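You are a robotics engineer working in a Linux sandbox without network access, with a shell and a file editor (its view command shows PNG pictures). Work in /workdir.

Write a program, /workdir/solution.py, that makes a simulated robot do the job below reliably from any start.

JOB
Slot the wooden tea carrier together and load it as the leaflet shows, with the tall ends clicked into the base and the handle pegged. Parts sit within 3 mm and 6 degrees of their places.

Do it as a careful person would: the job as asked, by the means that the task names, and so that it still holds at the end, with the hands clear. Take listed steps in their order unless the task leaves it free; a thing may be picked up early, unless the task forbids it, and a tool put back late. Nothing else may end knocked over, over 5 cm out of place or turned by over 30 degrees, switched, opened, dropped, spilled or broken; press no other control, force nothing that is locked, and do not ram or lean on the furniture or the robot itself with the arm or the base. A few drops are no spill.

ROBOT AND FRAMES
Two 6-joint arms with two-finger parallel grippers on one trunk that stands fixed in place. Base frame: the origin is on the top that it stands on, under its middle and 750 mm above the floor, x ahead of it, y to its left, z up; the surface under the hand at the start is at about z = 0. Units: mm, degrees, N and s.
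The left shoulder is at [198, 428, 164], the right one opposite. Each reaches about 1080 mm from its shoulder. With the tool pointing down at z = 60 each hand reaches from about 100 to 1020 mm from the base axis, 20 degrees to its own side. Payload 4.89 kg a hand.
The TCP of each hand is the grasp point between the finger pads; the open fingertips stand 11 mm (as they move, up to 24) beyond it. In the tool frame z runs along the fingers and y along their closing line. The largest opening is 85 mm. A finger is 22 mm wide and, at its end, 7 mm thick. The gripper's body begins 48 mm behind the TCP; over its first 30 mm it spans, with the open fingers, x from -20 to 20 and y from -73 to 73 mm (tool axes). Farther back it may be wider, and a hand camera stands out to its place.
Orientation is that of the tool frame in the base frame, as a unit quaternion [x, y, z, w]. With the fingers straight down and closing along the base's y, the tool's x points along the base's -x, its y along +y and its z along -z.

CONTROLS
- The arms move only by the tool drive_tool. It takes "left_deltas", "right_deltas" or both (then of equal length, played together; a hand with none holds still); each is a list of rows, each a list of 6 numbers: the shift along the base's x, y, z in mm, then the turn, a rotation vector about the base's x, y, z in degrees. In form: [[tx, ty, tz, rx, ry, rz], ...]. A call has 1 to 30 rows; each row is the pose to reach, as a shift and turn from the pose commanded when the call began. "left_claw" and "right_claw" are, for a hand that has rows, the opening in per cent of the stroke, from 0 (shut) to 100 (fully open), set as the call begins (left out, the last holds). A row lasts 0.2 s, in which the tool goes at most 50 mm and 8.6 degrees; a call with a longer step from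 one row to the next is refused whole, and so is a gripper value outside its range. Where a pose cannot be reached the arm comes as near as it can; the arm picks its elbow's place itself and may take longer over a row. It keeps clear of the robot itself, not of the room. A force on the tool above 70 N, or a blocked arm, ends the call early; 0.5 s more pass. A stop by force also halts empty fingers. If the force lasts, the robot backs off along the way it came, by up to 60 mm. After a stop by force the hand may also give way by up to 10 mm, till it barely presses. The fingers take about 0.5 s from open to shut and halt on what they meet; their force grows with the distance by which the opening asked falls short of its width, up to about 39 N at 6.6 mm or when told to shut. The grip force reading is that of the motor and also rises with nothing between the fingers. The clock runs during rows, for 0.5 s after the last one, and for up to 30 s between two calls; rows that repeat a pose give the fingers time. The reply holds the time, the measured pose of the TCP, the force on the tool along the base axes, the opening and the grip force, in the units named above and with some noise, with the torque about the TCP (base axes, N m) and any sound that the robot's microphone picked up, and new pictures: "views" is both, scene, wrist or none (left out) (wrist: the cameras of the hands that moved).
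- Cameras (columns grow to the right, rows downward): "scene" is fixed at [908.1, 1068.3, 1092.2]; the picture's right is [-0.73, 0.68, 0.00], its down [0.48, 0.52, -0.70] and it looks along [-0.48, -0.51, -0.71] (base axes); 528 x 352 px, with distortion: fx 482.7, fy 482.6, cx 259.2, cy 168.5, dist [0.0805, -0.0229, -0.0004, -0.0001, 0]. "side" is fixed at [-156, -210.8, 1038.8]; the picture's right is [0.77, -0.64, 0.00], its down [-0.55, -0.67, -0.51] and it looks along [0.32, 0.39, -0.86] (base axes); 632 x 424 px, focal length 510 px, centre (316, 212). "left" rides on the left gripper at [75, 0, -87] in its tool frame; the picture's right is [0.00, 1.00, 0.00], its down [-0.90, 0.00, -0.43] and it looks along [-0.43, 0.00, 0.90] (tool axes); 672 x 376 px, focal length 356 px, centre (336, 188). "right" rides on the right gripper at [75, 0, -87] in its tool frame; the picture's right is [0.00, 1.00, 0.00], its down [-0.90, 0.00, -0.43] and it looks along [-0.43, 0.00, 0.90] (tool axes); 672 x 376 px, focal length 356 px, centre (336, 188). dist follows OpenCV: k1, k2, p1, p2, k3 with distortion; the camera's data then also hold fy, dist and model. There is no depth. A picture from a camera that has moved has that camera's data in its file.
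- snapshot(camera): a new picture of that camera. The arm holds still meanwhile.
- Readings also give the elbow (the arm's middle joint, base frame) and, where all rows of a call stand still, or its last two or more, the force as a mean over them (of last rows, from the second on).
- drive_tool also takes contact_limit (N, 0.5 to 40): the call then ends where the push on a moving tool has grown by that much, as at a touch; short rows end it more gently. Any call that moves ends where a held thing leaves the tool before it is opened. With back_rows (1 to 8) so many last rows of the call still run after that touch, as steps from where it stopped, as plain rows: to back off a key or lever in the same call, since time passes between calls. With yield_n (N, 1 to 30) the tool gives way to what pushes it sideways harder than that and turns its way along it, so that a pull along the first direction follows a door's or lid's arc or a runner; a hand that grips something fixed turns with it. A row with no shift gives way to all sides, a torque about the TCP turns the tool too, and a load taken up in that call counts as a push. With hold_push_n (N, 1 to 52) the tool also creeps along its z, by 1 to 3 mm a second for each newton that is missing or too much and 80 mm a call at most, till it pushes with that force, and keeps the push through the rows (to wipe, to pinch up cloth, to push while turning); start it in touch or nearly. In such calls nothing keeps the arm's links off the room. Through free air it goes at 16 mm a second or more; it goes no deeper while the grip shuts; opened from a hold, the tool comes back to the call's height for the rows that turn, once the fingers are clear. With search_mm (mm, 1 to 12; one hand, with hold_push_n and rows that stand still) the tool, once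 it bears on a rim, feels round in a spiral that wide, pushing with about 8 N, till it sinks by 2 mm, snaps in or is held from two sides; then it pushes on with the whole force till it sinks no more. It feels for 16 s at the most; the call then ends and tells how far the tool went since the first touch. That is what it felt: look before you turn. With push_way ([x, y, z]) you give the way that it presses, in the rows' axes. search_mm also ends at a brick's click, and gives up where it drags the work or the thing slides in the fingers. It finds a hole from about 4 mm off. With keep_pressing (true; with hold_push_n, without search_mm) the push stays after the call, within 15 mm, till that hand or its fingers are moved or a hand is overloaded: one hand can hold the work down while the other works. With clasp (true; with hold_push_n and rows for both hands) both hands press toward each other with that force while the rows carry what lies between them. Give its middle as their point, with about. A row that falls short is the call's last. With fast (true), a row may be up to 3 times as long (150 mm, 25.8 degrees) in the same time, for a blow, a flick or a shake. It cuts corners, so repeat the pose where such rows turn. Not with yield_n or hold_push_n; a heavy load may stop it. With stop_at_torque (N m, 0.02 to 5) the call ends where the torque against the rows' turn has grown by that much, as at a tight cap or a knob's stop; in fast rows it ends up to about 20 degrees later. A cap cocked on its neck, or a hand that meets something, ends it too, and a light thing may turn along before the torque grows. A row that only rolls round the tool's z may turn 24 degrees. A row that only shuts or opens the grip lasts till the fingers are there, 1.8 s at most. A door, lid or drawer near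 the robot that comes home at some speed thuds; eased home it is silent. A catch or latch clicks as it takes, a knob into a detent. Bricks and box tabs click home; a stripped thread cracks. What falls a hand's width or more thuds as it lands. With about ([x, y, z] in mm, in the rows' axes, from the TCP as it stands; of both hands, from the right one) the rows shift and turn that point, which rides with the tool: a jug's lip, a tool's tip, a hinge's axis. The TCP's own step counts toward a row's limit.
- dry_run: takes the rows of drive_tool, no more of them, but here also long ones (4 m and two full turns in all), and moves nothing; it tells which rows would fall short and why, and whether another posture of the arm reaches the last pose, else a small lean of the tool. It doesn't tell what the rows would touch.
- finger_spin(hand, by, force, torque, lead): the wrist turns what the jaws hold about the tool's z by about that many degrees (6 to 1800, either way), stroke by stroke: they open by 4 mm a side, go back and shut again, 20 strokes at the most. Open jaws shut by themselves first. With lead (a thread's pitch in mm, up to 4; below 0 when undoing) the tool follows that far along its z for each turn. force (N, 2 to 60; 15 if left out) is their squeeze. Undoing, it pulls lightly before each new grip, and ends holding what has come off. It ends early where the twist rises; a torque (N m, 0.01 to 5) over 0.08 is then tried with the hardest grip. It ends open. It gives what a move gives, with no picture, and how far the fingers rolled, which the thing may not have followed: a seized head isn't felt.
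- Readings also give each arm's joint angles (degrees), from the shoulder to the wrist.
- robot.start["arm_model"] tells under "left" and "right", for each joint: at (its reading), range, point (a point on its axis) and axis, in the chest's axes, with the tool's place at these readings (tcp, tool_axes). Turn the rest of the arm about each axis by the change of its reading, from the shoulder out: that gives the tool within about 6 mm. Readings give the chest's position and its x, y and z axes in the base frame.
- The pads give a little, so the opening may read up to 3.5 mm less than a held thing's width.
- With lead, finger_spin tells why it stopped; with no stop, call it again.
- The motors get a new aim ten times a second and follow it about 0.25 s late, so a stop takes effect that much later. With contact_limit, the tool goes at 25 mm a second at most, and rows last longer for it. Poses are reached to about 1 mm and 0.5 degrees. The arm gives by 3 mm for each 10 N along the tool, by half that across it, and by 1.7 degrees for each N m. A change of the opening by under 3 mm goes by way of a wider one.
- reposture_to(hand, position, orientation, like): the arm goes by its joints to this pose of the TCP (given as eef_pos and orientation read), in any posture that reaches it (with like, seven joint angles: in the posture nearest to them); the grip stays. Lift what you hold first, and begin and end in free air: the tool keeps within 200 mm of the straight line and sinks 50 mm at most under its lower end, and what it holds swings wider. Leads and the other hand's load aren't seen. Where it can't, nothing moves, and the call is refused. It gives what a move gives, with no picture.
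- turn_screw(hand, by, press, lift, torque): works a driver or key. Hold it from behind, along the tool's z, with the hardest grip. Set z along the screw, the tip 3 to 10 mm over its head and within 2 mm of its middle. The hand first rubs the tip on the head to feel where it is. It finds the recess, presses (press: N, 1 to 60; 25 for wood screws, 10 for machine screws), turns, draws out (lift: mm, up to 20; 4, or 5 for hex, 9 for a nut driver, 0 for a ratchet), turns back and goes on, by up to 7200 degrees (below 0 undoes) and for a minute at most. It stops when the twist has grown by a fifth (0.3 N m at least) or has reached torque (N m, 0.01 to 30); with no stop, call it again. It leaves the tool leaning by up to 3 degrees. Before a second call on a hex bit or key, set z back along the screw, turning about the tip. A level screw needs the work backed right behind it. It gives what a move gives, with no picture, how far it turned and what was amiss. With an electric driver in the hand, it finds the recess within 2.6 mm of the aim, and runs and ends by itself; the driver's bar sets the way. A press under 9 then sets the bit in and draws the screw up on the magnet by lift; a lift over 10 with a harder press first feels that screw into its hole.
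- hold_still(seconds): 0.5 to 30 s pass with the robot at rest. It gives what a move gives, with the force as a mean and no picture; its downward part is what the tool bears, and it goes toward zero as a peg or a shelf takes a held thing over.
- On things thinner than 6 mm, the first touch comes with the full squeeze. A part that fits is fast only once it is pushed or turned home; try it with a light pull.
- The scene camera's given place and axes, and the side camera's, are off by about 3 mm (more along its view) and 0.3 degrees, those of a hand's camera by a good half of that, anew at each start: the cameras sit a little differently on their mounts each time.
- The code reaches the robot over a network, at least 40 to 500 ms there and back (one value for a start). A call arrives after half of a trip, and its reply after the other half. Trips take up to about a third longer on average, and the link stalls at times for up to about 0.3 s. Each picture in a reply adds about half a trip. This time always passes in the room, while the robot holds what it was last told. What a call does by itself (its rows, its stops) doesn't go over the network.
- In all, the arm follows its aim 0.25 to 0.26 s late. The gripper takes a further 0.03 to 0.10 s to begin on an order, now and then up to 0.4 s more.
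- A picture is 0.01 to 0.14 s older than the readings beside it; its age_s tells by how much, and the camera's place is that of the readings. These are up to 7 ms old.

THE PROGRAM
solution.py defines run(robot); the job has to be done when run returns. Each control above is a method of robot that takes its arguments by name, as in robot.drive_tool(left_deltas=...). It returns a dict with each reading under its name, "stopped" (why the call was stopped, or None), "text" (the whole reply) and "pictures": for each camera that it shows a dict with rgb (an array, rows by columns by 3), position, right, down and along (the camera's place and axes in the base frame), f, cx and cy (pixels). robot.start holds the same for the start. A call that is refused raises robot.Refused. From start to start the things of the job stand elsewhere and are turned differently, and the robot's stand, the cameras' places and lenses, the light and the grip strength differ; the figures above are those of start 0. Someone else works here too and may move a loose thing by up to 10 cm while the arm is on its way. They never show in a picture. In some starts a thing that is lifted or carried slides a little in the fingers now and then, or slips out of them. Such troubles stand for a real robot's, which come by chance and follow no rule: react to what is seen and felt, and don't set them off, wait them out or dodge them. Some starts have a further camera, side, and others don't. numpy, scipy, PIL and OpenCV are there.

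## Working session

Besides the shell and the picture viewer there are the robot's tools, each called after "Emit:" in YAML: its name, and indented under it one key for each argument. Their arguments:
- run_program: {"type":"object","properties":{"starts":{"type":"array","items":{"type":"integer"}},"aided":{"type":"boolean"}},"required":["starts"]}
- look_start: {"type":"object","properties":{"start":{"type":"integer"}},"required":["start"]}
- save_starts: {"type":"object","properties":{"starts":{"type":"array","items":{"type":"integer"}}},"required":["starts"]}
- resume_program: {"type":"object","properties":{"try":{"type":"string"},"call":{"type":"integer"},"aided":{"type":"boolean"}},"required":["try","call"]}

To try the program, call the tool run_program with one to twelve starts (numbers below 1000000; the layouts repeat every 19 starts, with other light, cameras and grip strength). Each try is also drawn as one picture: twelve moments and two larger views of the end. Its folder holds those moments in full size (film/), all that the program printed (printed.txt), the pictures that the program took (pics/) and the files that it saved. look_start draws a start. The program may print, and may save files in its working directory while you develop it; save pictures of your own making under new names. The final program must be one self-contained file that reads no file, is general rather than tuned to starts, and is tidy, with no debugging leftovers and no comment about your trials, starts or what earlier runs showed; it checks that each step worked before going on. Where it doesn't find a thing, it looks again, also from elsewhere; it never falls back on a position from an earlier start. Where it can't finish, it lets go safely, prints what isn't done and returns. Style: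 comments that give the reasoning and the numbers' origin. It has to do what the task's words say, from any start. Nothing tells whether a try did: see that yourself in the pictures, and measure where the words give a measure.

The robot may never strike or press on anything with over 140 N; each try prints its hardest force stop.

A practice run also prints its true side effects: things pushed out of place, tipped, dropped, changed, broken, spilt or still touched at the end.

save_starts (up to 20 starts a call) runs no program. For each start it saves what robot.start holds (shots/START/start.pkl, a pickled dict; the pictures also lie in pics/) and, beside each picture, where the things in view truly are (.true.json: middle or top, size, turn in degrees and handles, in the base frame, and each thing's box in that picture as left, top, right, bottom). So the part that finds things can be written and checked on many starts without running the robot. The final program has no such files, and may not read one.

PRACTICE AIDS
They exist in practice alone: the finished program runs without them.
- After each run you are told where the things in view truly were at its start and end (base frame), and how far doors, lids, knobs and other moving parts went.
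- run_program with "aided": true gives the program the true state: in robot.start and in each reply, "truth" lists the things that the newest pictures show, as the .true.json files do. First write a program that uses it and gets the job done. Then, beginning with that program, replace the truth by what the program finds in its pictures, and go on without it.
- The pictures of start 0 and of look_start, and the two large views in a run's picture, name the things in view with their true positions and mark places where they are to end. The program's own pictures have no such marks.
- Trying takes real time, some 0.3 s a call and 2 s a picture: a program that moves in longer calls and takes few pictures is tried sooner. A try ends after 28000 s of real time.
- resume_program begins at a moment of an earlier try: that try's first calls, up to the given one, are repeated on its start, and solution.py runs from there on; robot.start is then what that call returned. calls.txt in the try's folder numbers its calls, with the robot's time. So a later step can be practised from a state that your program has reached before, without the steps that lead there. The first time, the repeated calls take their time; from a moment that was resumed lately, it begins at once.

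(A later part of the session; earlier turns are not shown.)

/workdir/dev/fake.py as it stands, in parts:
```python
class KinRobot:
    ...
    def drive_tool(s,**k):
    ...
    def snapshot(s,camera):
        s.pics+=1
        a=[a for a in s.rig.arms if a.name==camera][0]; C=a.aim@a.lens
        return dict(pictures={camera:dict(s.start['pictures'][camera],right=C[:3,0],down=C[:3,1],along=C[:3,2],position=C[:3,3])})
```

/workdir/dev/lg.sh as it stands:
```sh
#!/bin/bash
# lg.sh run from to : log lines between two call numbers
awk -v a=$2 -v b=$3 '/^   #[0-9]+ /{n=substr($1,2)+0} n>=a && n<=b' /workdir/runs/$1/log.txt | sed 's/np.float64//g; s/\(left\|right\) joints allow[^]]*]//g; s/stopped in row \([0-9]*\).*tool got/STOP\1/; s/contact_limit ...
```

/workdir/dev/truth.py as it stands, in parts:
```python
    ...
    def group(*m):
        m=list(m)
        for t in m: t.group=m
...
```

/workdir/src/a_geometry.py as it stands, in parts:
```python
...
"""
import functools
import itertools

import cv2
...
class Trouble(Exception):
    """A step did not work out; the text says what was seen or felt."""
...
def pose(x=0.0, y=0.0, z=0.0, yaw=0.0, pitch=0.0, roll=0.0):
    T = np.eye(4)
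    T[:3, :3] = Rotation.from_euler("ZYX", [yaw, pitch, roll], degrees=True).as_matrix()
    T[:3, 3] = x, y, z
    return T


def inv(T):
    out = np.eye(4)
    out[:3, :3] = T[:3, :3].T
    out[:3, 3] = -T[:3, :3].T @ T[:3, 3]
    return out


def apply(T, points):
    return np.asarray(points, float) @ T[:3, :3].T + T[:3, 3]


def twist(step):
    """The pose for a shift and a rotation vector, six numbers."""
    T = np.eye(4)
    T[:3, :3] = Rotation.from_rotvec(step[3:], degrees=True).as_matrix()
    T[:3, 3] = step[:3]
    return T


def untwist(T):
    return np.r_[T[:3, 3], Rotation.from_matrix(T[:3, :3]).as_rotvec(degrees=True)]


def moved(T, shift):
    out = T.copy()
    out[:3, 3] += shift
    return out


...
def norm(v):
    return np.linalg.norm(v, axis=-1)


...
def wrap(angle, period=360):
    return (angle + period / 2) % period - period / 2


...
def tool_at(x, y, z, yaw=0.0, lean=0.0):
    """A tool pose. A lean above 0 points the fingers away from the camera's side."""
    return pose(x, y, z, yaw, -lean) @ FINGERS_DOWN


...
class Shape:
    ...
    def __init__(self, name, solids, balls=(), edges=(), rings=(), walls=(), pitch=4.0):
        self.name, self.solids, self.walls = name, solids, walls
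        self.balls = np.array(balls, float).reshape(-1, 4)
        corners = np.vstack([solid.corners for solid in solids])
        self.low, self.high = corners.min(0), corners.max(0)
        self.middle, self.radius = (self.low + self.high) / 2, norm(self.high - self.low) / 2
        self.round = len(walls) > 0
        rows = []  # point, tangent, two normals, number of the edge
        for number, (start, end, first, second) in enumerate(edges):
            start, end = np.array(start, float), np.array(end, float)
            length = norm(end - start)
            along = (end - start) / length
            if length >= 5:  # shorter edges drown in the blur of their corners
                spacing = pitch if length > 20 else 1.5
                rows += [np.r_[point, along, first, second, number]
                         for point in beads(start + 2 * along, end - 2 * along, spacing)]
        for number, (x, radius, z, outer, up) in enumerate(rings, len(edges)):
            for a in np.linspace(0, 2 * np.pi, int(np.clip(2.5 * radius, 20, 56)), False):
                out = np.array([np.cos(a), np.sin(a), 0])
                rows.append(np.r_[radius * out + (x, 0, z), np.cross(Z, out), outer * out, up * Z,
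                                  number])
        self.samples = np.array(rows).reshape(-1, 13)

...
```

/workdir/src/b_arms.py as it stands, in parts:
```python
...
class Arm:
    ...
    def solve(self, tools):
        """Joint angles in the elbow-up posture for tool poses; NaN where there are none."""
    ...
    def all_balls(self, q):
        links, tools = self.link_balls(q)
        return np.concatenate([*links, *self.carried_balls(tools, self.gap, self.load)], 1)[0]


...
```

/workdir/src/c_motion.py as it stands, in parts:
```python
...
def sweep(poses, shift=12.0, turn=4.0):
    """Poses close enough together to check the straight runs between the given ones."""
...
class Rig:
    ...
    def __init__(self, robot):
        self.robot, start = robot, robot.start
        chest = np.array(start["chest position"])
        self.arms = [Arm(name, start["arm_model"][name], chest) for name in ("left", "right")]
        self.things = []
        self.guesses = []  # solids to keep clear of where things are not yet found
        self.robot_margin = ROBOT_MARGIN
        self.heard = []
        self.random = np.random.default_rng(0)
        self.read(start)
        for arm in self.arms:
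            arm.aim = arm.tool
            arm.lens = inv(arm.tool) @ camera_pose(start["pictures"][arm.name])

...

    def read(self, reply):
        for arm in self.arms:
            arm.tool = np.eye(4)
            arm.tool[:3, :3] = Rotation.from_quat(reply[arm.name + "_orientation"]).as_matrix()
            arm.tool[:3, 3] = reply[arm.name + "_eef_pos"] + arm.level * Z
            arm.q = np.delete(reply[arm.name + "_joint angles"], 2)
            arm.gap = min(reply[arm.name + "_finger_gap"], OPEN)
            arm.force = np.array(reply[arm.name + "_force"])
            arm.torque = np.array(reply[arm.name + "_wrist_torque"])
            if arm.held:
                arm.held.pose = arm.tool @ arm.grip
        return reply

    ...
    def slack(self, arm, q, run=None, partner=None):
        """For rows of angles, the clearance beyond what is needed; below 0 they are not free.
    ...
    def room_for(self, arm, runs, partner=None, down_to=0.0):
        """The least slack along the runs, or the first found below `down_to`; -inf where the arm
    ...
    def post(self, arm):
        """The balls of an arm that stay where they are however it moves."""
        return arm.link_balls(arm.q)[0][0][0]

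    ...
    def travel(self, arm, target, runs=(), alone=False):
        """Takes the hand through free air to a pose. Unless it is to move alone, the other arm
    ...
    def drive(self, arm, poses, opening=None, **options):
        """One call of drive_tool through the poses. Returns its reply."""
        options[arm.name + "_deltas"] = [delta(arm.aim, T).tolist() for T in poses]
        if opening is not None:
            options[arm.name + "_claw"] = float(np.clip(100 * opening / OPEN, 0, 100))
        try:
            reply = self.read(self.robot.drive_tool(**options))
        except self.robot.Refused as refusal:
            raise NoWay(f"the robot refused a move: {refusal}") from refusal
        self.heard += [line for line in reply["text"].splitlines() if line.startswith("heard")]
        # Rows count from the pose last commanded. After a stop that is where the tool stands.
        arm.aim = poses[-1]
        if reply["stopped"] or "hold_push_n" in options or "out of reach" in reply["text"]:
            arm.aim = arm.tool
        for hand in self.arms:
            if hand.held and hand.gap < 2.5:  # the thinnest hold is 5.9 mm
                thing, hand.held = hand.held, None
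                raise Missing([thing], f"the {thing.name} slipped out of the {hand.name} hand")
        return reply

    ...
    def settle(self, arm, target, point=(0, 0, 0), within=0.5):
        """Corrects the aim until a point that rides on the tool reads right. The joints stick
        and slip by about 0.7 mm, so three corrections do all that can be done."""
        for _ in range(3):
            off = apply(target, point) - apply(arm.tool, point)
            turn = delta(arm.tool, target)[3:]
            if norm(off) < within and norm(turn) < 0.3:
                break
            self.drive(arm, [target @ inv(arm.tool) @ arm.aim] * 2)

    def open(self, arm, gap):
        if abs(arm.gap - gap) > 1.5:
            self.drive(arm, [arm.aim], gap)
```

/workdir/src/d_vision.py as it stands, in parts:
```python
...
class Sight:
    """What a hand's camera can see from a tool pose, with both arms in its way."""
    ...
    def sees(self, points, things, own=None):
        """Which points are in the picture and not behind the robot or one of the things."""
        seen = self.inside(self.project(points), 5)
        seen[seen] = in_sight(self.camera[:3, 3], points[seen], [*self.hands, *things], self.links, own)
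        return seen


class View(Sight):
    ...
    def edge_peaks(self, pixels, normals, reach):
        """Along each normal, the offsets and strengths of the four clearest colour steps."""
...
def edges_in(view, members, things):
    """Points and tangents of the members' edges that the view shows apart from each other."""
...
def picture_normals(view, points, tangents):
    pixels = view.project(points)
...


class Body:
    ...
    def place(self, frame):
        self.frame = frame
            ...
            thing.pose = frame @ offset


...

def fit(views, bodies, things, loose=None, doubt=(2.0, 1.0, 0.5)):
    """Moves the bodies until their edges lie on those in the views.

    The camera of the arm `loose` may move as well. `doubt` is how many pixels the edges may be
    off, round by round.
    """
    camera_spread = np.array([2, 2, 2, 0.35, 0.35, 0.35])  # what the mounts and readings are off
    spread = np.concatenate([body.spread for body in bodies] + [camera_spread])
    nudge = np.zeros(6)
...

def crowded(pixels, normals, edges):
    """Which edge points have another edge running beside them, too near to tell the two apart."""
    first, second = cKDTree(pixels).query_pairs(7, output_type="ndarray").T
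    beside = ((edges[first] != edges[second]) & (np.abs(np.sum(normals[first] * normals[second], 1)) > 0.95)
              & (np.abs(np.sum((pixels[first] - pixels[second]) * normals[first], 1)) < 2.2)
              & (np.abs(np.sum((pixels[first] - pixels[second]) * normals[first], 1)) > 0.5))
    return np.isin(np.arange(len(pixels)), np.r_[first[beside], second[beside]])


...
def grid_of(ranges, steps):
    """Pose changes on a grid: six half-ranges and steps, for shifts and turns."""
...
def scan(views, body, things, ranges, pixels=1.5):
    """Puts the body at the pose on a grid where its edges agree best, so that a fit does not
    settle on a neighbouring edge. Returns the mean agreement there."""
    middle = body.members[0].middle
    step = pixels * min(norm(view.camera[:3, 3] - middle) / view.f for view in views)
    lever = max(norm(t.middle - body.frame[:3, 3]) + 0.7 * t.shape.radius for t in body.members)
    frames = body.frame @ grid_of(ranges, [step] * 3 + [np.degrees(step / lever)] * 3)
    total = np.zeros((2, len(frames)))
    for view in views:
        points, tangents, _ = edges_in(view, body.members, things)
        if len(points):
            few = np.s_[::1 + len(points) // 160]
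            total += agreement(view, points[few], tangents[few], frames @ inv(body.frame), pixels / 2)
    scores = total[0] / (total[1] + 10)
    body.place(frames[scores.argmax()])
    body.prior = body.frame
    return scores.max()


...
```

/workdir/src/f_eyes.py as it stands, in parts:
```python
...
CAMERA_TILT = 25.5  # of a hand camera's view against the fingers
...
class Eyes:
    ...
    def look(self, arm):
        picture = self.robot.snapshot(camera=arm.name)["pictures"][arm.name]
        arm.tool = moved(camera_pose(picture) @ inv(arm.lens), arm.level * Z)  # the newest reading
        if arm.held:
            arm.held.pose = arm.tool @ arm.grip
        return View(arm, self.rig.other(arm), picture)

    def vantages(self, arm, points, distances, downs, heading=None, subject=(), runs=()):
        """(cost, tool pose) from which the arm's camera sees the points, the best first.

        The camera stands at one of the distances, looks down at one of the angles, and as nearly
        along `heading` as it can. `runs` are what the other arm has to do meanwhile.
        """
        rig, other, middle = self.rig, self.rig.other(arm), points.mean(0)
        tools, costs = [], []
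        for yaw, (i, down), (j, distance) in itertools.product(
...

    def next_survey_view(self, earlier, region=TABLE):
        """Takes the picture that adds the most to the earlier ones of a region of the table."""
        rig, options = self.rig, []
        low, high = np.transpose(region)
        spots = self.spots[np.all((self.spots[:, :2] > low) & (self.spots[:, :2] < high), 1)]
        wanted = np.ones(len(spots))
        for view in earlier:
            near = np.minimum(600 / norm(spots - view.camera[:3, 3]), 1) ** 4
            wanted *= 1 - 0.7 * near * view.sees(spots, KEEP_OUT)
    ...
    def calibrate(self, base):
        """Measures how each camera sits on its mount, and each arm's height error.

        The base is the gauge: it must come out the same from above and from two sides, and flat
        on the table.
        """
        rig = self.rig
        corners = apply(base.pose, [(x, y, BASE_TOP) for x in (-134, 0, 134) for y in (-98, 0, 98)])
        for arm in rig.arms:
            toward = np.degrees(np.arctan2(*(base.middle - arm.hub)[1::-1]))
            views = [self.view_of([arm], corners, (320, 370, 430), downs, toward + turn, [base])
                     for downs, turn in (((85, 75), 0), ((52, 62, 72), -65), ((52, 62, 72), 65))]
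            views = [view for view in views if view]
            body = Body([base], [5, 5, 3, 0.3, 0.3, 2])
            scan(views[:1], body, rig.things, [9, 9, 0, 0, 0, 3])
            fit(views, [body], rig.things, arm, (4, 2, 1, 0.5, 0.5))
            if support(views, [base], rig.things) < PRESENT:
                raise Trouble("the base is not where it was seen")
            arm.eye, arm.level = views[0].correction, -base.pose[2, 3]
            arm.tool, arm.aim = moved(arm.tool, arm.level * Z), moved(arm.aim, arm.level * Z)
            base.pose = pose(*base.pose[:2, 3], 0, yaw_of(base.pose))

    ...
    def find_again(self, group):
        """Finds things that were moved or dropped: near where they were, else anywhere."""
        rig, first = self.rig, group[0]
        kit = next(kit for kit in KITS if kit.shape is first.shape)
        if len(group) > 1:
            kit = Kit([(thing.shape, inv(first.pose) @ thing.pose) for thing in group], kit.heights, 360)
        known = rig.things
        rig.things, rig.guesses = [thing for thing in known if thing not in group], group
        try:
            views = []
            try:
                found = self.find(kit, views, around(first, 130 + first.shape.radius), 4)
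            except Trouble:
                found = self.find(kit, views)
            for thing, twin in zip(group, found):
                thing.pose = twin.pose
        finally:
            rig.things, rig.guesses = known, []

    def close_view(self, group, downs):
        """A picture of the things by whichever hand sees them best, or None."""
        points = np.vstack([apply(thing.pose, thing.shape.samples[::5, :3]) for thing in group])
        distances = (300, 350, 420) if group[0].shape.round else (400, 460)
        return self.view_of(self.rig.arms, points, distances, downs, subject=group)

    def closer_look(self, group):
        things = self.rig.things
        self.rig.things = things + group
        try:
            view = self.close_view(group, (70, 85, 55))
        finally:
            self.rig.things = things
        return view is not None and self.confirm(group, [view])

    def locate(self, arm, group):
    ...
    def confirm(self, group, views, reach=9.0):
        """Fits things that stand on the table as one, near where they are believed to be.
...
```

```bash
cd /workdir && ls runs/025_start1/pics/*.png | wc -l; grep -c snap runs/025_start1/log.txt; ls runs/025_start1/pics | tail -4; df -h /workdir | tail -1; du -sh runs; cat dev/truth.py; grep -n "GRASP cup\|GRASP creamer\|GRASP sugar\|GRASP lid\|measured\|sits\| lower " runs/025_start1/log.txt | awk -F: '$1>1' | tail -52 | sed 's/np.float64//g; s/  */ /g' | cut -c1-200
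```

```text
187
185
983_right.json
983_right.png
996_right.json
996_right.png
/dev/vda        252G  1.9G   80G   3% /
423M	runs
import json, glob
SH={'grooved base':BASE,'tall end board':TALL_END,'cross board':CROSS,'centre board':CENTRE,'side rail':RAIL,'handle bar':BAR,'locking peg':PEG,'flowered tea cup':CUP,'steel creamer':CREAMER,'blue sugar pot':POT,'blue pot lid':LID}
def from_truth(t):
    sh=SH[t['name']]; yaw=t['yaw']+(90 if sh in (CROSS,TALL_END) else -90 if sh is CREAMER else 0)
    if sh is PEG and t['tilt']>45: return Thing(sh,pose(*t['centre'],yaw,90)@pose(0,0,-25))
    return Thing(sh,pose(*t['centre'][:2],t['foot_top_z'][0],yaw))
def kit_from_truth(truth):
    th=[from_truth(t) for t in truth if t['name'] in SH]
    def group(*m):
        m=list(m)
        for t in m: t.group=m
    cr=[t for t in th if t.shape is CROSS]; mid=cr[0].pose.copy(); mid[:3,3]=(cr[0].pose[:3,3]+cr[1].pose[:3,3])/2
    th=[t for t in th if t.shape is not TALL_END]; th+=[Thing(TALL_END,mid@pose(0,y,0)) for y in (-60,60)]
    th.append(Thing(END_RACK,mid@pose(0,0,-5))); group(th[-1],*[t for t in th if t.shape in (CROSS,TALL_END)])
    rl=[t for t in th if t.shape is RAIL]; c=[t for t in th if t.shape is CENTRE][0]
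    rl.sort(key=lambda t:norm(t.pose[:3,3]-c.pose[:3,3]))
    th.append(Thing(RAIL_RACK,rl[0].pose@pose(0,0,-5))); group(th[-1],c,*rl)
    b=[t for t in th if t.shape is BAR][0]
    th.append(Thing(BAR_RACK,b.pose@pose(0,0,-24)@pose(0,-18*np.sign(b.pose[1,1]),0))); group(th[-1],b)
    return th
def truth_of(n):
    out={}
    for f in glob.glob(f'/workdir/shots/{n}/pics/*.true.json'):
        for t in json.load(open(f))['things']: out[(t['name'],tuple(t['centre']))]=t
    return list(out.values())
1104: lower True [ 0.8 -0.9 2.8 0.1 -0.5 0.1]
1109: sits cup False 1 0.69 [-2.6 -0.2 0.9 0. -0.9 0.6]
1113: sits cup False 2 0.76 [-3.1 -1. 0.3 0. -0.3 -0.1]
1116:GRASP cup [338.3 -8.2 18.1 -60.4 -0.5 -0.2] right grip [ 4.6 24.6 76. 180. -15. 180. ] to base [ 76. -37. 18. 0. 0. 0.] drop 0
1136: measured 1 slip [ 1.2 0.9 -2.3 0. -8.6 0. ] host moved [ 0. 0. 0.2 0. -0. -0. ] support [(0.46)] to goal [ 13.7 5.2 136. -0.4 -8.7 -0.2]
1146: measured 1 slip [-0.2 0.5 -0.5 0. 3.9 0. ] host moved [-0.2 -0. -0. -0.1 0.1 -0. ] support [(0.5)] to goal [ -1.5 3.8 134.3 -0.3 4.1 -0.1]
1156: lower False [ 0.1 -1.1 3.9 0.3 0.1 -0.3]
1162: measured 1 slip [-0.3 0.1 0.3 0. 1.7 0. ] host moved [ 0.2 -0. 0.3 0.1 -0. -0. ] support [(0.51)] to goal [ 2.3 2.4 133.1 -0.3 1.8 0.4]
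1172: lower True [ 0. 1.1 2.8 -0.2 0.1 -0. ]
1177: sits cup True 1 0.58 [-1.1 -0.7 1. -0. -0.6 0.4]
1180:GRASP sugar pot [ 181.5 -530. -0. 0. 0. -0. ] right grip [ -5.2 23.9 71. 180. 15. 180. ] to base [ 0. -37. 18. 0. 0. 0.] drop 0
1204: measured 1 slip [ 1.4 0.5 -0.6 0.1 -1.2 -0. ] host moved [ 0.2 0.3 -0.4 -0. -0.2 -0.1] support [(0.48)] to goal [ -1.5 4.5 135.3 0.3 -1.6 0.5]
1214: lower True [ 0.2 -0. 0.7 0. -0.2 -0.2]
1219: sits sugar pot True 1 0.76 [ 0.6 1.1 0.3 0. -1.6 -0.1]
1222:GRASP creamer [ 134.6 -83.8 0. -148.9 -0. -0. ] left grip [ 6.9 2.8 77.3 -158. -30. -180. ] to base [ 0. 37. 18. 90. 0. 0.] drop 0
1246: measured 1 slip [ 1.1 0.4 -3. 0. 4.9 -0. ] host moved [ 0.3 0.2 0.5 0.2 -0.2 -0.1] support [(0.36)] to goal [ 0.5 -2.1 141.1 -0.3 4.5 -1.7]
1256: lower False [ 0.5 0.7 5. 0.1 -0.3 0.1]
1262: measured 1 slip [-1.2 -0.2 2.7 0. 2.8 -0. ] host moved [-0. -0.1 0.1 -0. 0. -0. ] support [(0.35)] to goal [ 0.7 -1.9 132.8 0.2 3. -1.1]
1272: lower True [-0.2 -0.9 2.2 -0.1 0.3 -0.3]
1277: sits creamer False 1 0.36 [ 1.5 -0.9 4.9 -1.6 0.3 0.6]
1281: sits creamer False 2 0.61 [5.7 3.1 0.3 3.8 0.3 2. ]
1284:GRASP creamer [ 260.1 -88.9 18.7 -176.7 0.2 1.9] left grip [ 6.9 2.8 77.3 -158. -30. -180. ] to base [ 0. 37. 18. 90. 0. 0.] drop 0
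1304: measured 1 slip [-1.5 0.5 3.3 0. 0.4 -0. ] host moved [ 0.3 -0.2 0.1 0.1 -0.1 -0.1] support [(0.39)] to goal [ 4.3 1.3 129.2 0.1 0.4 0.4]
1314: lower True [-0.3 -0.8 -2.6 0.1 0.4 -0.3]
1319: sits creamer False 1 0.62 [-0.7 -2.1 -0.8 2.3 1.8 1.3]
1323: sits creamer False 2 0.65 [ 2.5 0.3 -0.6 2.3 -1.1 2.9]
1326:GRASP creamer [ 263.3 -86. 17.8 -178.2 -1.1 3. ] left grip [ 6.9 2.8 77.3 -158. -30. -180. ] to base [ 0. 37. 18. 90. 0. 0.] drop 0
1346: measured 1 slip [ 5. 0.3 -6.9 0. 13.7 0. ] host moved [ 0.3 0.5 -0.1 0.2 -0.2 -0. ] support [(0.46)] to goal [-14.1 -7.3 147.1 -0.6 13.1 -5. ]
1355: measured 1 slip [ 0.1 -0. -0.2 0. 0.4 -0. ] host moved [-0. -0.2 0. -0.1 0.1 -0. ] support [(0.45)] to goal [ 3.5 1.3 134.2 -0.1 0.4 0. ]
1365: lower False [ 0.2 0.2 47.5 -0.1 0.1 0.3]
1370: measured 1 slip [ 0. 0. 0. 0. -0.1 -0. ] host moved [-0. 0. 0.2 -0. 0. 0. ] support [(0.44)] to goal [ 4.4 0.7 133.8 0.4 0.3 0. ]
1377: lower False [-0.5 -0.1 46.8 0. 0.2 -0.1]
1383: measured 1 slip [-0.1 0. 0.1 0. -0. -0. ] host moved [ 0.1 -0. -0.1 -0. -0. -0. ] support [(0.46)] to goal [ 5.9 -1.2 134.9 -0.1 -0.4 0.3]
1393: lower False [-0.6 0.5 47. -0. 0.2 0.1]
1403: measured 1 slip [-1.9 0.7 1.6 0. 3. 0. ] host moved [0. 0. 0. 0. 0. 0.] support [(0.45)] to goal [-1.9 0.5 17.4 -0.1 3. -0.8]
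1408: lower False [ 0.5 0.5 10.9 -0.1 0.1 0.2]
1412: measured 1 slip [-0.4 0.2 0.4 0. -1.3 0. ] host moved [0. 0. 0. 0. 0. 0.] support [(0.48)] to goal [ 1.8 0.2 19.5 -0.1 -1.1 0.7]
1416: lower False [-0.3 -0.2 10.3 -0. 0.2 -0. ]
1420: measured 1 slip [-1.2 -0.2 1.8 -0. -3.3 0. ] host moved [0. 0. 0. 0. 0. 0.] support [(0.48)] to goal [ 4.3 2.1 18.3 -0.1 -2.8 1.3]
1423: lower False [ 0.3 -0. 7.6 0.3 -0.2 0. ]
1433: measured 1 slip [-0.4 0.1 0.9 -0. -1.3 0. ] host moved [0. 0. 0. 0. 0. 0.] support [(0.53)] to goal [ 0.6 1.8 18.8 -0.3 -1.2 0.5]
1437: lower False [ 0.5 -0.2 6.3 0.1 -0.1 -0. ]
1441: measured 1 slip [-1.1 -0.4 1.9 -0. -3.4 -0.1] host moved [0. 0. 0. 0. 0. 0.] support [(0.51)] to goal [ 3.2 1.3 16.6 0.2 -3.2 1.3]
1449: lower True [ 1.1 -0.5 3. -0.2 -0.2 -0.2]
1454:GRASP creamer [ 120. -120. 0. 45. 0. 0.] right grip [ -0. 0. 74.7 180. 0. 180. ] to base [ 0. 37. 18. 90. 0. 0.] drop 0
1476: measured 1 slip [-1.4 0.1 0. 0.1 1.2 -0. ] host moved [ 0. -0.3 0. -0.1 0.1 -0.1] support [(0.42)] to goal [ 3.9 1.6 131.7 -0.1 1.2 0.1]
1486: lower True [ 0.1 -0.8 0.1 -0. -0.1 -0.4]
1491: sits creamer True 1 0.55 [ 2.6 0. -0.7 1.2 -2.1 -0.4]
1494:GRASP lid [ 19.5 126.2 0. -0. -0. 0. ] left grip [ -0. 0. 36.5 180. 0. 180. ] to sugar pot [ 0. 0. 54. 0. 0. 0.] drop 0
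1518: measured 1 slip [ 3.8 0.6 -1.1 -0. -2.7 -0. ] host moved [ 0. -0.4 -0.3 -0. -0. -0.2] support [(0.55)] to goal [-0.6 -0.3 80.6 -0. -2.7 0. ]
1528: lower True [ 0.6 2.1 -2.2 -0.2 -0.5 0.4]
1533: sits lid True 1 0.61 [ 0.3 1.6 0. -0. -2.1 1. ]
```

```bash
cd /workdir && cp -r src src_1600 && python3 - <<'E'
import re
def sub(f, a, b, n=1):
    s=open(f).read(); assert s.count(a)>=1, (f,a); assert n!=1 or s.count(a)==1,(f,a,s.count(a)); open(f,'w').write(s.replace(a,b))
f='src/d_vision.py'
s=open(f).read()
a=s.index('def fit(views, bodies'); b=s.index('def crowded(')
s=s[:a]+'''class Mount:
    """Views whose cameras move as one in a fit, by about so many mm and degrees."""

    def __init__(self, views, shift=2.0, turn=0.35):  # what mounts and readings are off by
        self.views, self.spread = views, np.repeat([shift, turn], 3)
        self.frame = self.prior = np.eye(4)

    def shift(self, step):
        self.frame = self.frame @ twist(step)
        for view in self.views:
            view.correction = view.correction @ twist(step)


def mounts_for(views, arm):
    """Lets each view shift by itself, so that it tells only how things stand to each other. The
    views of `arm` stay nearly as they are: they tie the things to that arm's readings."""
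    return [Mount([view], 0.2, 0.05) if view.arm is arm else Mount([view]) for view in views]


def fit(views, bodies, things, mounts=(), doubt=(2.0, 1.0, 0.5)):
    """Moves the bodies and the mounts until the bodies' edges lie on those in the views. `doubt`
    is how many pixels the edges may be off, round by round."""
    movers = [*bodies, *mounts]
    spread = np.concatenate([mover.spread for mover in movers])
    for blur in doubt:
        sightings = []
        for body, view in itertools.product(bodies, views):
            points, tangents, edges = edges_in(view, body.members, things)
            if len(points):
                pixels, normals = picture_normals(view, points, tangents)
                offsets, strengths = view.edge_peaks(pixels, normals, np.ceil(2.5 * blur + 0.5))
                sightings.append((body, view, apply(inv(body.frame), points), normals,
                                  np.sum(pixels * normals, 1)[:, None] + offsets,
                                  strengths ** 2 / (strengths ** 2 + 0.04 ** 2) * (strengths + 0.1),
                                  crowded(pixels, normals, edges)))
        for _ in range(6):
            off = np.concatenate([untwist(inv(mover.prior) @ mover.frame) for mover in movers])
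            normal, right = np.diag(spread ** -2.0), -off / spread ** 2
            for body, view, local, normals, peaks, strengths, crowd in sightings:
                to_camera = inv(view.camera) @ body.frame
                seen = apply(to_camera, local)
                pixels = view.centre + view.f * seen[:, :2] / seen[:, 2:]
                misses = peaks - np.sum(pixels * normals, 1)[:, None]
                likely = strengths * np.exp(-0.5 * (misses / blur) ** 2)
                miss = np.take_along_axis(misses, likely.argmax(1)[:, None], 1)[:, 0]
                weight = likely.max(1) / (likely.max(1) + 0.05) * np.where(crowd, 0.15, 1) / (0.3 + blur) ** 2
                slope = view.f / seen[:, 2:] * np.c_[normals, -np.sum(normals * seen[:, :2], 1) / seen[:, 2]]
                in_body = slope @ to_camera[:3, :3]
                rows = np.zeros((len(miss), len(movers), 6))
                rows[:, movers.index(body)] = np.c_[in_body, np.radians(np.cross(local, in_body))]
                for mount in mounts:
                    if view in mount.views:
                        rows[:, movers.index(mount)] = -np.c_[slope, np.radians(np.cross(seen, slope))]
                rows = rows.reshape(len(miss), -1)
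                normal += rows.T * weight @ rows
                right += rows.T @ (weight * miss)
            for mover, step in zip(movers, np.linalg.solve(normal, right).reshape(-1, 6)):
                mover.shift(step)


'''+s[b:]
open(f,'w').write(s)
sub(f,'''    frames = body.frame @ grid_of(ranges, [step] * 3 + [np.degrees(step / lever)] * 3)
''','''    changes = grid_of(ranges, [step] * 3 + [np.degrees(step / lever)] * 3)
    frames = body.frame @ changes
''')
sub(f,'''    scores = total[0] / (total[1] + 10)
    body.place(frames[scores.argmax()])
    body.prior = body.frame
    return scores.max()
''','''    # Long edges agree as well after a shift along them, so of near equals the nearer one wins.
    scores = total[0] / (total[1] + 10) - 0.03 * norm(changes[:, :3, 3]) / max(*ranges[:3], 1)
    body.place(frames[scores.argmax()])
    body.prior = body.frame
''')
sub(f,'''    settle on a neighbouring edge. Returns the mean agreement there."""''','''    settle on a neighbouring edge."""''')

f='src/f_eyes.py'
sub(f,'fit(views, [body], rig.things, arm, (4, 2, 1, 0.5, 0.5))','fit(views, [body], rig.things, [Mount(views)], (4, 2, 1, 0.5, 0.5))')
s=open(f).read()
a=s.index('    def vantages('); b=s.index('    def next_survey_view(')
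s=s[:a]+'''    def vantages(self, arm, points, distances, downs, heading, subject, runs):
        """Yields (cost, arm, tool pose) from which the arm's camera sees the points, the best first.

        The camera stands at one of the distances, looks down at one of the angles, and as nearly
        along one of the headings as it can. `runs` are what the other arm has to do meanwhile.
        """
        rig, other, middle = self.rig, self.rig.other(arm), points.mean(0)
        tools, costs = [], []
        for yaw, (i, down), (j, distance) in itertools.product(
                range(0, 360, 15), enumerate(downs), enumerate(distances)):
            # The fingers hang into the picture, so the subject goes 8 degrees below its middle.
            tool = tool_at(0, 0, 0, yaw, 98 - down - CAMERA_TILT)
            eye = middle - distance * pose(yaw=yaw, pitch=down)[:3, 0]
            tools.append(moved(tool, eye - (tool @ arm.lens)[:3, 3]))
            askew = min((abs(wrap(yaw - wanted)) for wanted in heading), default=0)
            costs.append(6 * i + 4 * j + (askew / 12) ** 2)
        angles = arm.solve(tools)
        costs = np.array(costs) + 0.04 * norm(angles - arm.q) + (60 if arm.held else 0)
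        picture = self.robot.start["pictures"][arm.name]
        things = [thing for thing in rig.things if thing not in subject]
        partner = None if runs else rig.post(other)
        found = []
        for k in np.argsort(costs)[:np.isfinite(costs).sum()]:
            while found and found[0][0] <= costs[k]:
                cost, best = heapq.heappop(found)
                yield cost, arm, tools[best]
            if rig.slack(arm, angles[k], partner=partner)[0] < 3:
                continue
            sight = Sight(arm, other, tools[k], angles[k], picture)
            if not runs:  # the other arm can be sent out of the way
                sight.hands.pop()
            hidden = 1 - sight.sees(points, things).mean()
            if hidden < 0.7 and (not runs or rig.room_for(other, runs, arm.all_balls(angles[k])) >= 0):
                heapq.heappush(found, (costs[k] + 100 * hidden, k))
        yield from ((cost, arm, tools[k]) for cost, k in sorted(found))

    def view_of(self, arms, points, distances, downs, heading=(), subject=(), runs=()):
        """A picture of the points by whichever of the arms sees them best, in a list that is
        empty if none can."""
        options = [self.vantages(arm, points, distances, downs, heading, subject, runs) for arm in arms]
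        for _, arm, tool in itertools.islice(heapq.merge(*options, key=lambda option: option[0]), 6):
            try:
                self.rig.travel(arm, tool, alone=bool(runs))
            except NoWay:
                continue
            return [self.look(arm)]
        return []

'''+s[b:]
open(f,'w').write(s)
sub(f,'''            views = [self.view_of([arm], corners, (320, 370, 430), downs, toward + turn, [base])
                     for downs, turn in (((85, 75), 0), ((52, 62, 72), -65), ((52, 62, 72), 65))]
            views = [view for view in views if view]
''','''            views = []
            for downs, turn in (((85, 75), 0), ((52, 62, 72), -65), ((52, 62, 72), 65)):
                views += self.view_of([arm], corners, (320, 370, 430), downs, [toward + turn], [base])
            if not views:
                raise Trouble(f"the {arm.name} hand can get no view of the base")
''')
sub(f,'''    def close_view(self, group, downs):
        """A picture of the things by whichever hand sees them best, or None."""
        points = np.vstack([apply(thing.pose, thing.shape.samples[::5, :3]) for thing in group])
        distances = (300, 350, 420) if group[0].shape.round else (400, 460)
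        return self.view_of(self.rig.arms, points, distances, downs, subject=group)
''','''    def close_view(self, group, downs, heading=()):
        """A list with a picture of the things' tops by whichever hand sees them best."""
        points = np.vstack([apply(thing.pose, thing.shape.box[1::2]) for thing in group])
        distances = (300, 350, 420) if group[0].shape.round else (400, 460)
        return self.view_of(self.rig.arms, points, distances, downs, heading, group)
''')
sub(f,'''            view = self.close_view(group, (70, 85, 55))
        finally:
            self.rig.things = things
        return view is not None and self.confirm(group, [view])
''','''            views = self.close_view(group, (70, 85, 55))
        finally:
            self.rig.things = things
        return bool(views) and self.confirm(group, views)
''')
sub(f,'''        picture = self.robot.snapshot(camera=arm.name)["pictures"][arm.name]
''','''        picture = self.rig.listen(self.robot.snapshot(camera=arm.name))["pictures"][arm.name]
''')
f='src/a_geometry.py'
sub(f,'import functools\n','import functools\nimport heapq\n')
sub(f,'''        self.round = len(walls) > 0
''','''        self.box = np.array(list(itertools.product(*zip(self.low, self.high))))  # odd ones on top
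        self.round = len(walls) > 0
''')
f='src/c_motion.py'
sub(f,'''        self.heard = []
''','''        self.clicks = 0  # the catches that were heard to take, less those heard to let go
''')
sub(f,'''    def read(self, reply):
''','''    def listen(self, reply):
        for line in reply.get("text", "").splitlines():
            if line.startswith("heard"):
                self.clicks += line.count("snap") - line.count("pop")
        return reply

    def read(self, reply):
''')
sub(f,'''            reply = self.read(self.robot.drive_tool(**options))
''','''            reply = self.read(self.listen(self.robot.drive_tool(**options)))
''')
sub(f,'''        self.heard += [line for line in reply["text"].splitlines() if line.startswith("heard")]
''','')
sub(f,'''            self.drive(arm, [target @ inv(arm.tool) @ arm.aim] * 2)
''','''            aim = target @ inv(arm.tool) @ arm.aim
            self.drive(arm, [*sweep([arm.aim, aim], 8, 3)[1:], aim])
''')
E
grep -h "heard" runs/02[56]*/log.txt | grep -o "heard.*" | sort | uniq -c; sed -n 1,12p runs/025_start1/calls.txt; grep -n "pop" runs/025_start[23]/log.txt | cut -c1-250
```

```text
      1 heard: pop, pop
      1 heard: snap stopped in row 10 (left hand): the force on the tool changed by as much as was asked; the commanded pose now lies on the row's line, as far along as the tool got
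      1 heard: snap stopped in row 2 (left hand): it sank and bears again, or is held from two sides; the commanded pose is now the measured one
      3 heard: snap stopped in row 2 (right hand): it sank and bears again, or is held from two sides; the commanded pose is now the measured one
      1 heard: snap stopped in row 2 (right hand): the force on the tool changed by as much as was asked; the commanded pose now lies on the row's line, as far along as the tool got
      1 heard: snap stopped in row 3 (right hand): the force on the tool changed by as much as was asked; the commanded pose now lies on the row's line, as far along as the tool got
      1 heard: snap stopped in row 9 (right hand): the force on the tool changed by as much as was asked; the commanded pose now lies on the row's line, as far along as the tool got
1 2.0 s drive_tool
2 3.9 s drive_tool
3 7.4 s drive_tool
4 7.6 s snapshot
5 10.7 s drive_tool
6 10.8 s snapshot
7 15.0 s drive_tool
8 15.1 s snapshot
9 18.7 s drive_tool
10 21.8 s drive_tool
11 21.9 s snapshot
12 26.1 s drive_tool
runs/025_start3/log.txt:423:   #309 t596 l 5 {'contact_limit': 5} [303.7 483.2 138.9] F [ 0.4  3.3 -0.9] gap 18.0 left joints allow a turn about the tool's z of: [220.0, -130.0] heard: pop, pop
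```

```bash
cd /workdir && cat runs/026_start3/printed.txt | head -20; dev/lg.sh 025_start3 296 318 200; grep -c . runs/026_start3/log.txt; grep -n "heard" runs/026_start3/log.txt | cut -c1-200
```

```text
touch 114 ['heard: snap'] [ 0.5 -0.4  0.7] [316.6 -63.6 167.6]
press [] [-6.2 -0.1 16.3] [316.8 -63.8 167.5]
touch -114 ['heard: snap'] [-0.2 -0.1  1.1] [310.5 163.7 167.7]
press [] [-2.  -4.  14.3] [310.4 163.8 167.5]
#327 Giving up: no free way for the right hand to [316. -82. 207.].
 #296 snap left
 confirm base False [0. 0. 0.] 0.0
 #297 t574 r 1 [ 16. -200.9 637.1] F [ 0.3 0.9 -0.7] gap 16.4 
 #298 t578 l 14 [257.9 87.4 332.3] F [-0.9 0.9 -0.4] gap 18.0 
 #299 snap left
 confirm base True [ 1.2 1. -0.1] 0.77
 #300 t579 r 1 [ 16. -200.9 637.1] F [-0.3 -0.2 0.1] gap 16.4 
 #301 t583 l 14 [299.7 508.1 186.8] F [ 0.2 -0.2 -0.4] gap 18.0 
 #302 t585 l 5 [299.4 505.7 136.3] F [0.7 0.2 0.4] gap 18.0 
 #303 snap left
 #304 t590 r 20 [424.3 239.1 228.7] F [0.1 0.8 0.1] gap 16.4 
 #305 snap right
 measured 2 slip [ 0.5 0.9 0.4 -0.1 -0.3 0.3] host moved [ 0.3 -2.4 -0.1 0.1 -0. 0. ] support [(0.83), (0.79)] to goal [-279.7 -3.4 -5.2 -0.4 0.5 -0.3]
 #306 t593 l 2 [301.2 506.3 140.7] F [ 0.7 0.3 -0.9] gap 18.0 
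 #307 t594 l 2 [301.3 506.5 139.3] F [-0.4 0.1 0. ] gap 18.0 
 #308 t595 l 2 [302.4 506.5 139.7] F [-0.5 -0.6 0.3] gap 18.0 
 #309 t596 l 5 {'cl': 5} [303.7 483.2 138.9] F [ 0.4 3.3 -0.9] gap 18.0 heard: pop, pop
 slide False [-256.8 2.1 -1.9 0.3 0.2 0. ]
 #310 snap left
 #311 snap right
 measured 2 slip [ 1. -0.4 -0. 0.1 0.1 -0.2] host moved [-3.4 -1.3 0. 0. -0. 0.2] support [(0.83), (0.79)] to goal [-260.6 2.3 -1.6 0.2 0.2 0.1]
 #312 t601 l 30 {'cl': 5} [304.2 449.7 139.8] F [-0.1 -0.6 -0.9] gap 18.0 STOP6
 slide False [-225.6 1.3 -0.3 0. -0.1 0.1]
 #313 snap left
 #314 snap right
 measured 2 slip [-3.2 -0.1 -0.4 0. -0.3 -0.1] host moved [ 0.3 1. 0.1 -0. 0. -0.9] support [(0.79), (0.79)] to goal [-230. -1.4 -0.5 1. 0.3 0. ]
 #315 t606 l 7 {'cl': 6} [307.3 503.9 140.4] F [ 0.3 -0.2 -1.4] gap 18.0 
>> Trouble: the handle bar does not go into its place as it is held.
 #316 t608 l 7 {'cl': 8} [307.9 504.6 190.9] F [-0.6 -0.4 0.7] gap 18.0 
== step at #316 real 448s cpu 45s
 #317 t613 r 20 [ 79.4 -200.2 636.1] F [ 0.5 -0.1 0.3] gap 16.4 
 #318 t618 l 15 [569. 140.8 290.8] F [-0.3 -0.5 -1. ] gap 18.0 
13
5:   #321 t620 r 8 {'contact_limit': 3} [316.6 -63.6 166. ] F [ 0.5 -0.4  0.7] gap 0.1 right joints allow a turn about the tool's z of: [230.0, -120.0] heard: snap stopped in row 3 (right hand): the f
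9:   #325 t628 r 7 {'contact_limit': 3} [310.5 163.7 166.1] F [-0.2 -0.1  1.1] gap 0.1 right joints allow a turn about the tool's z of: [210.0, -130.0] heard: snap stopped in row 2 (right hand): the f
```

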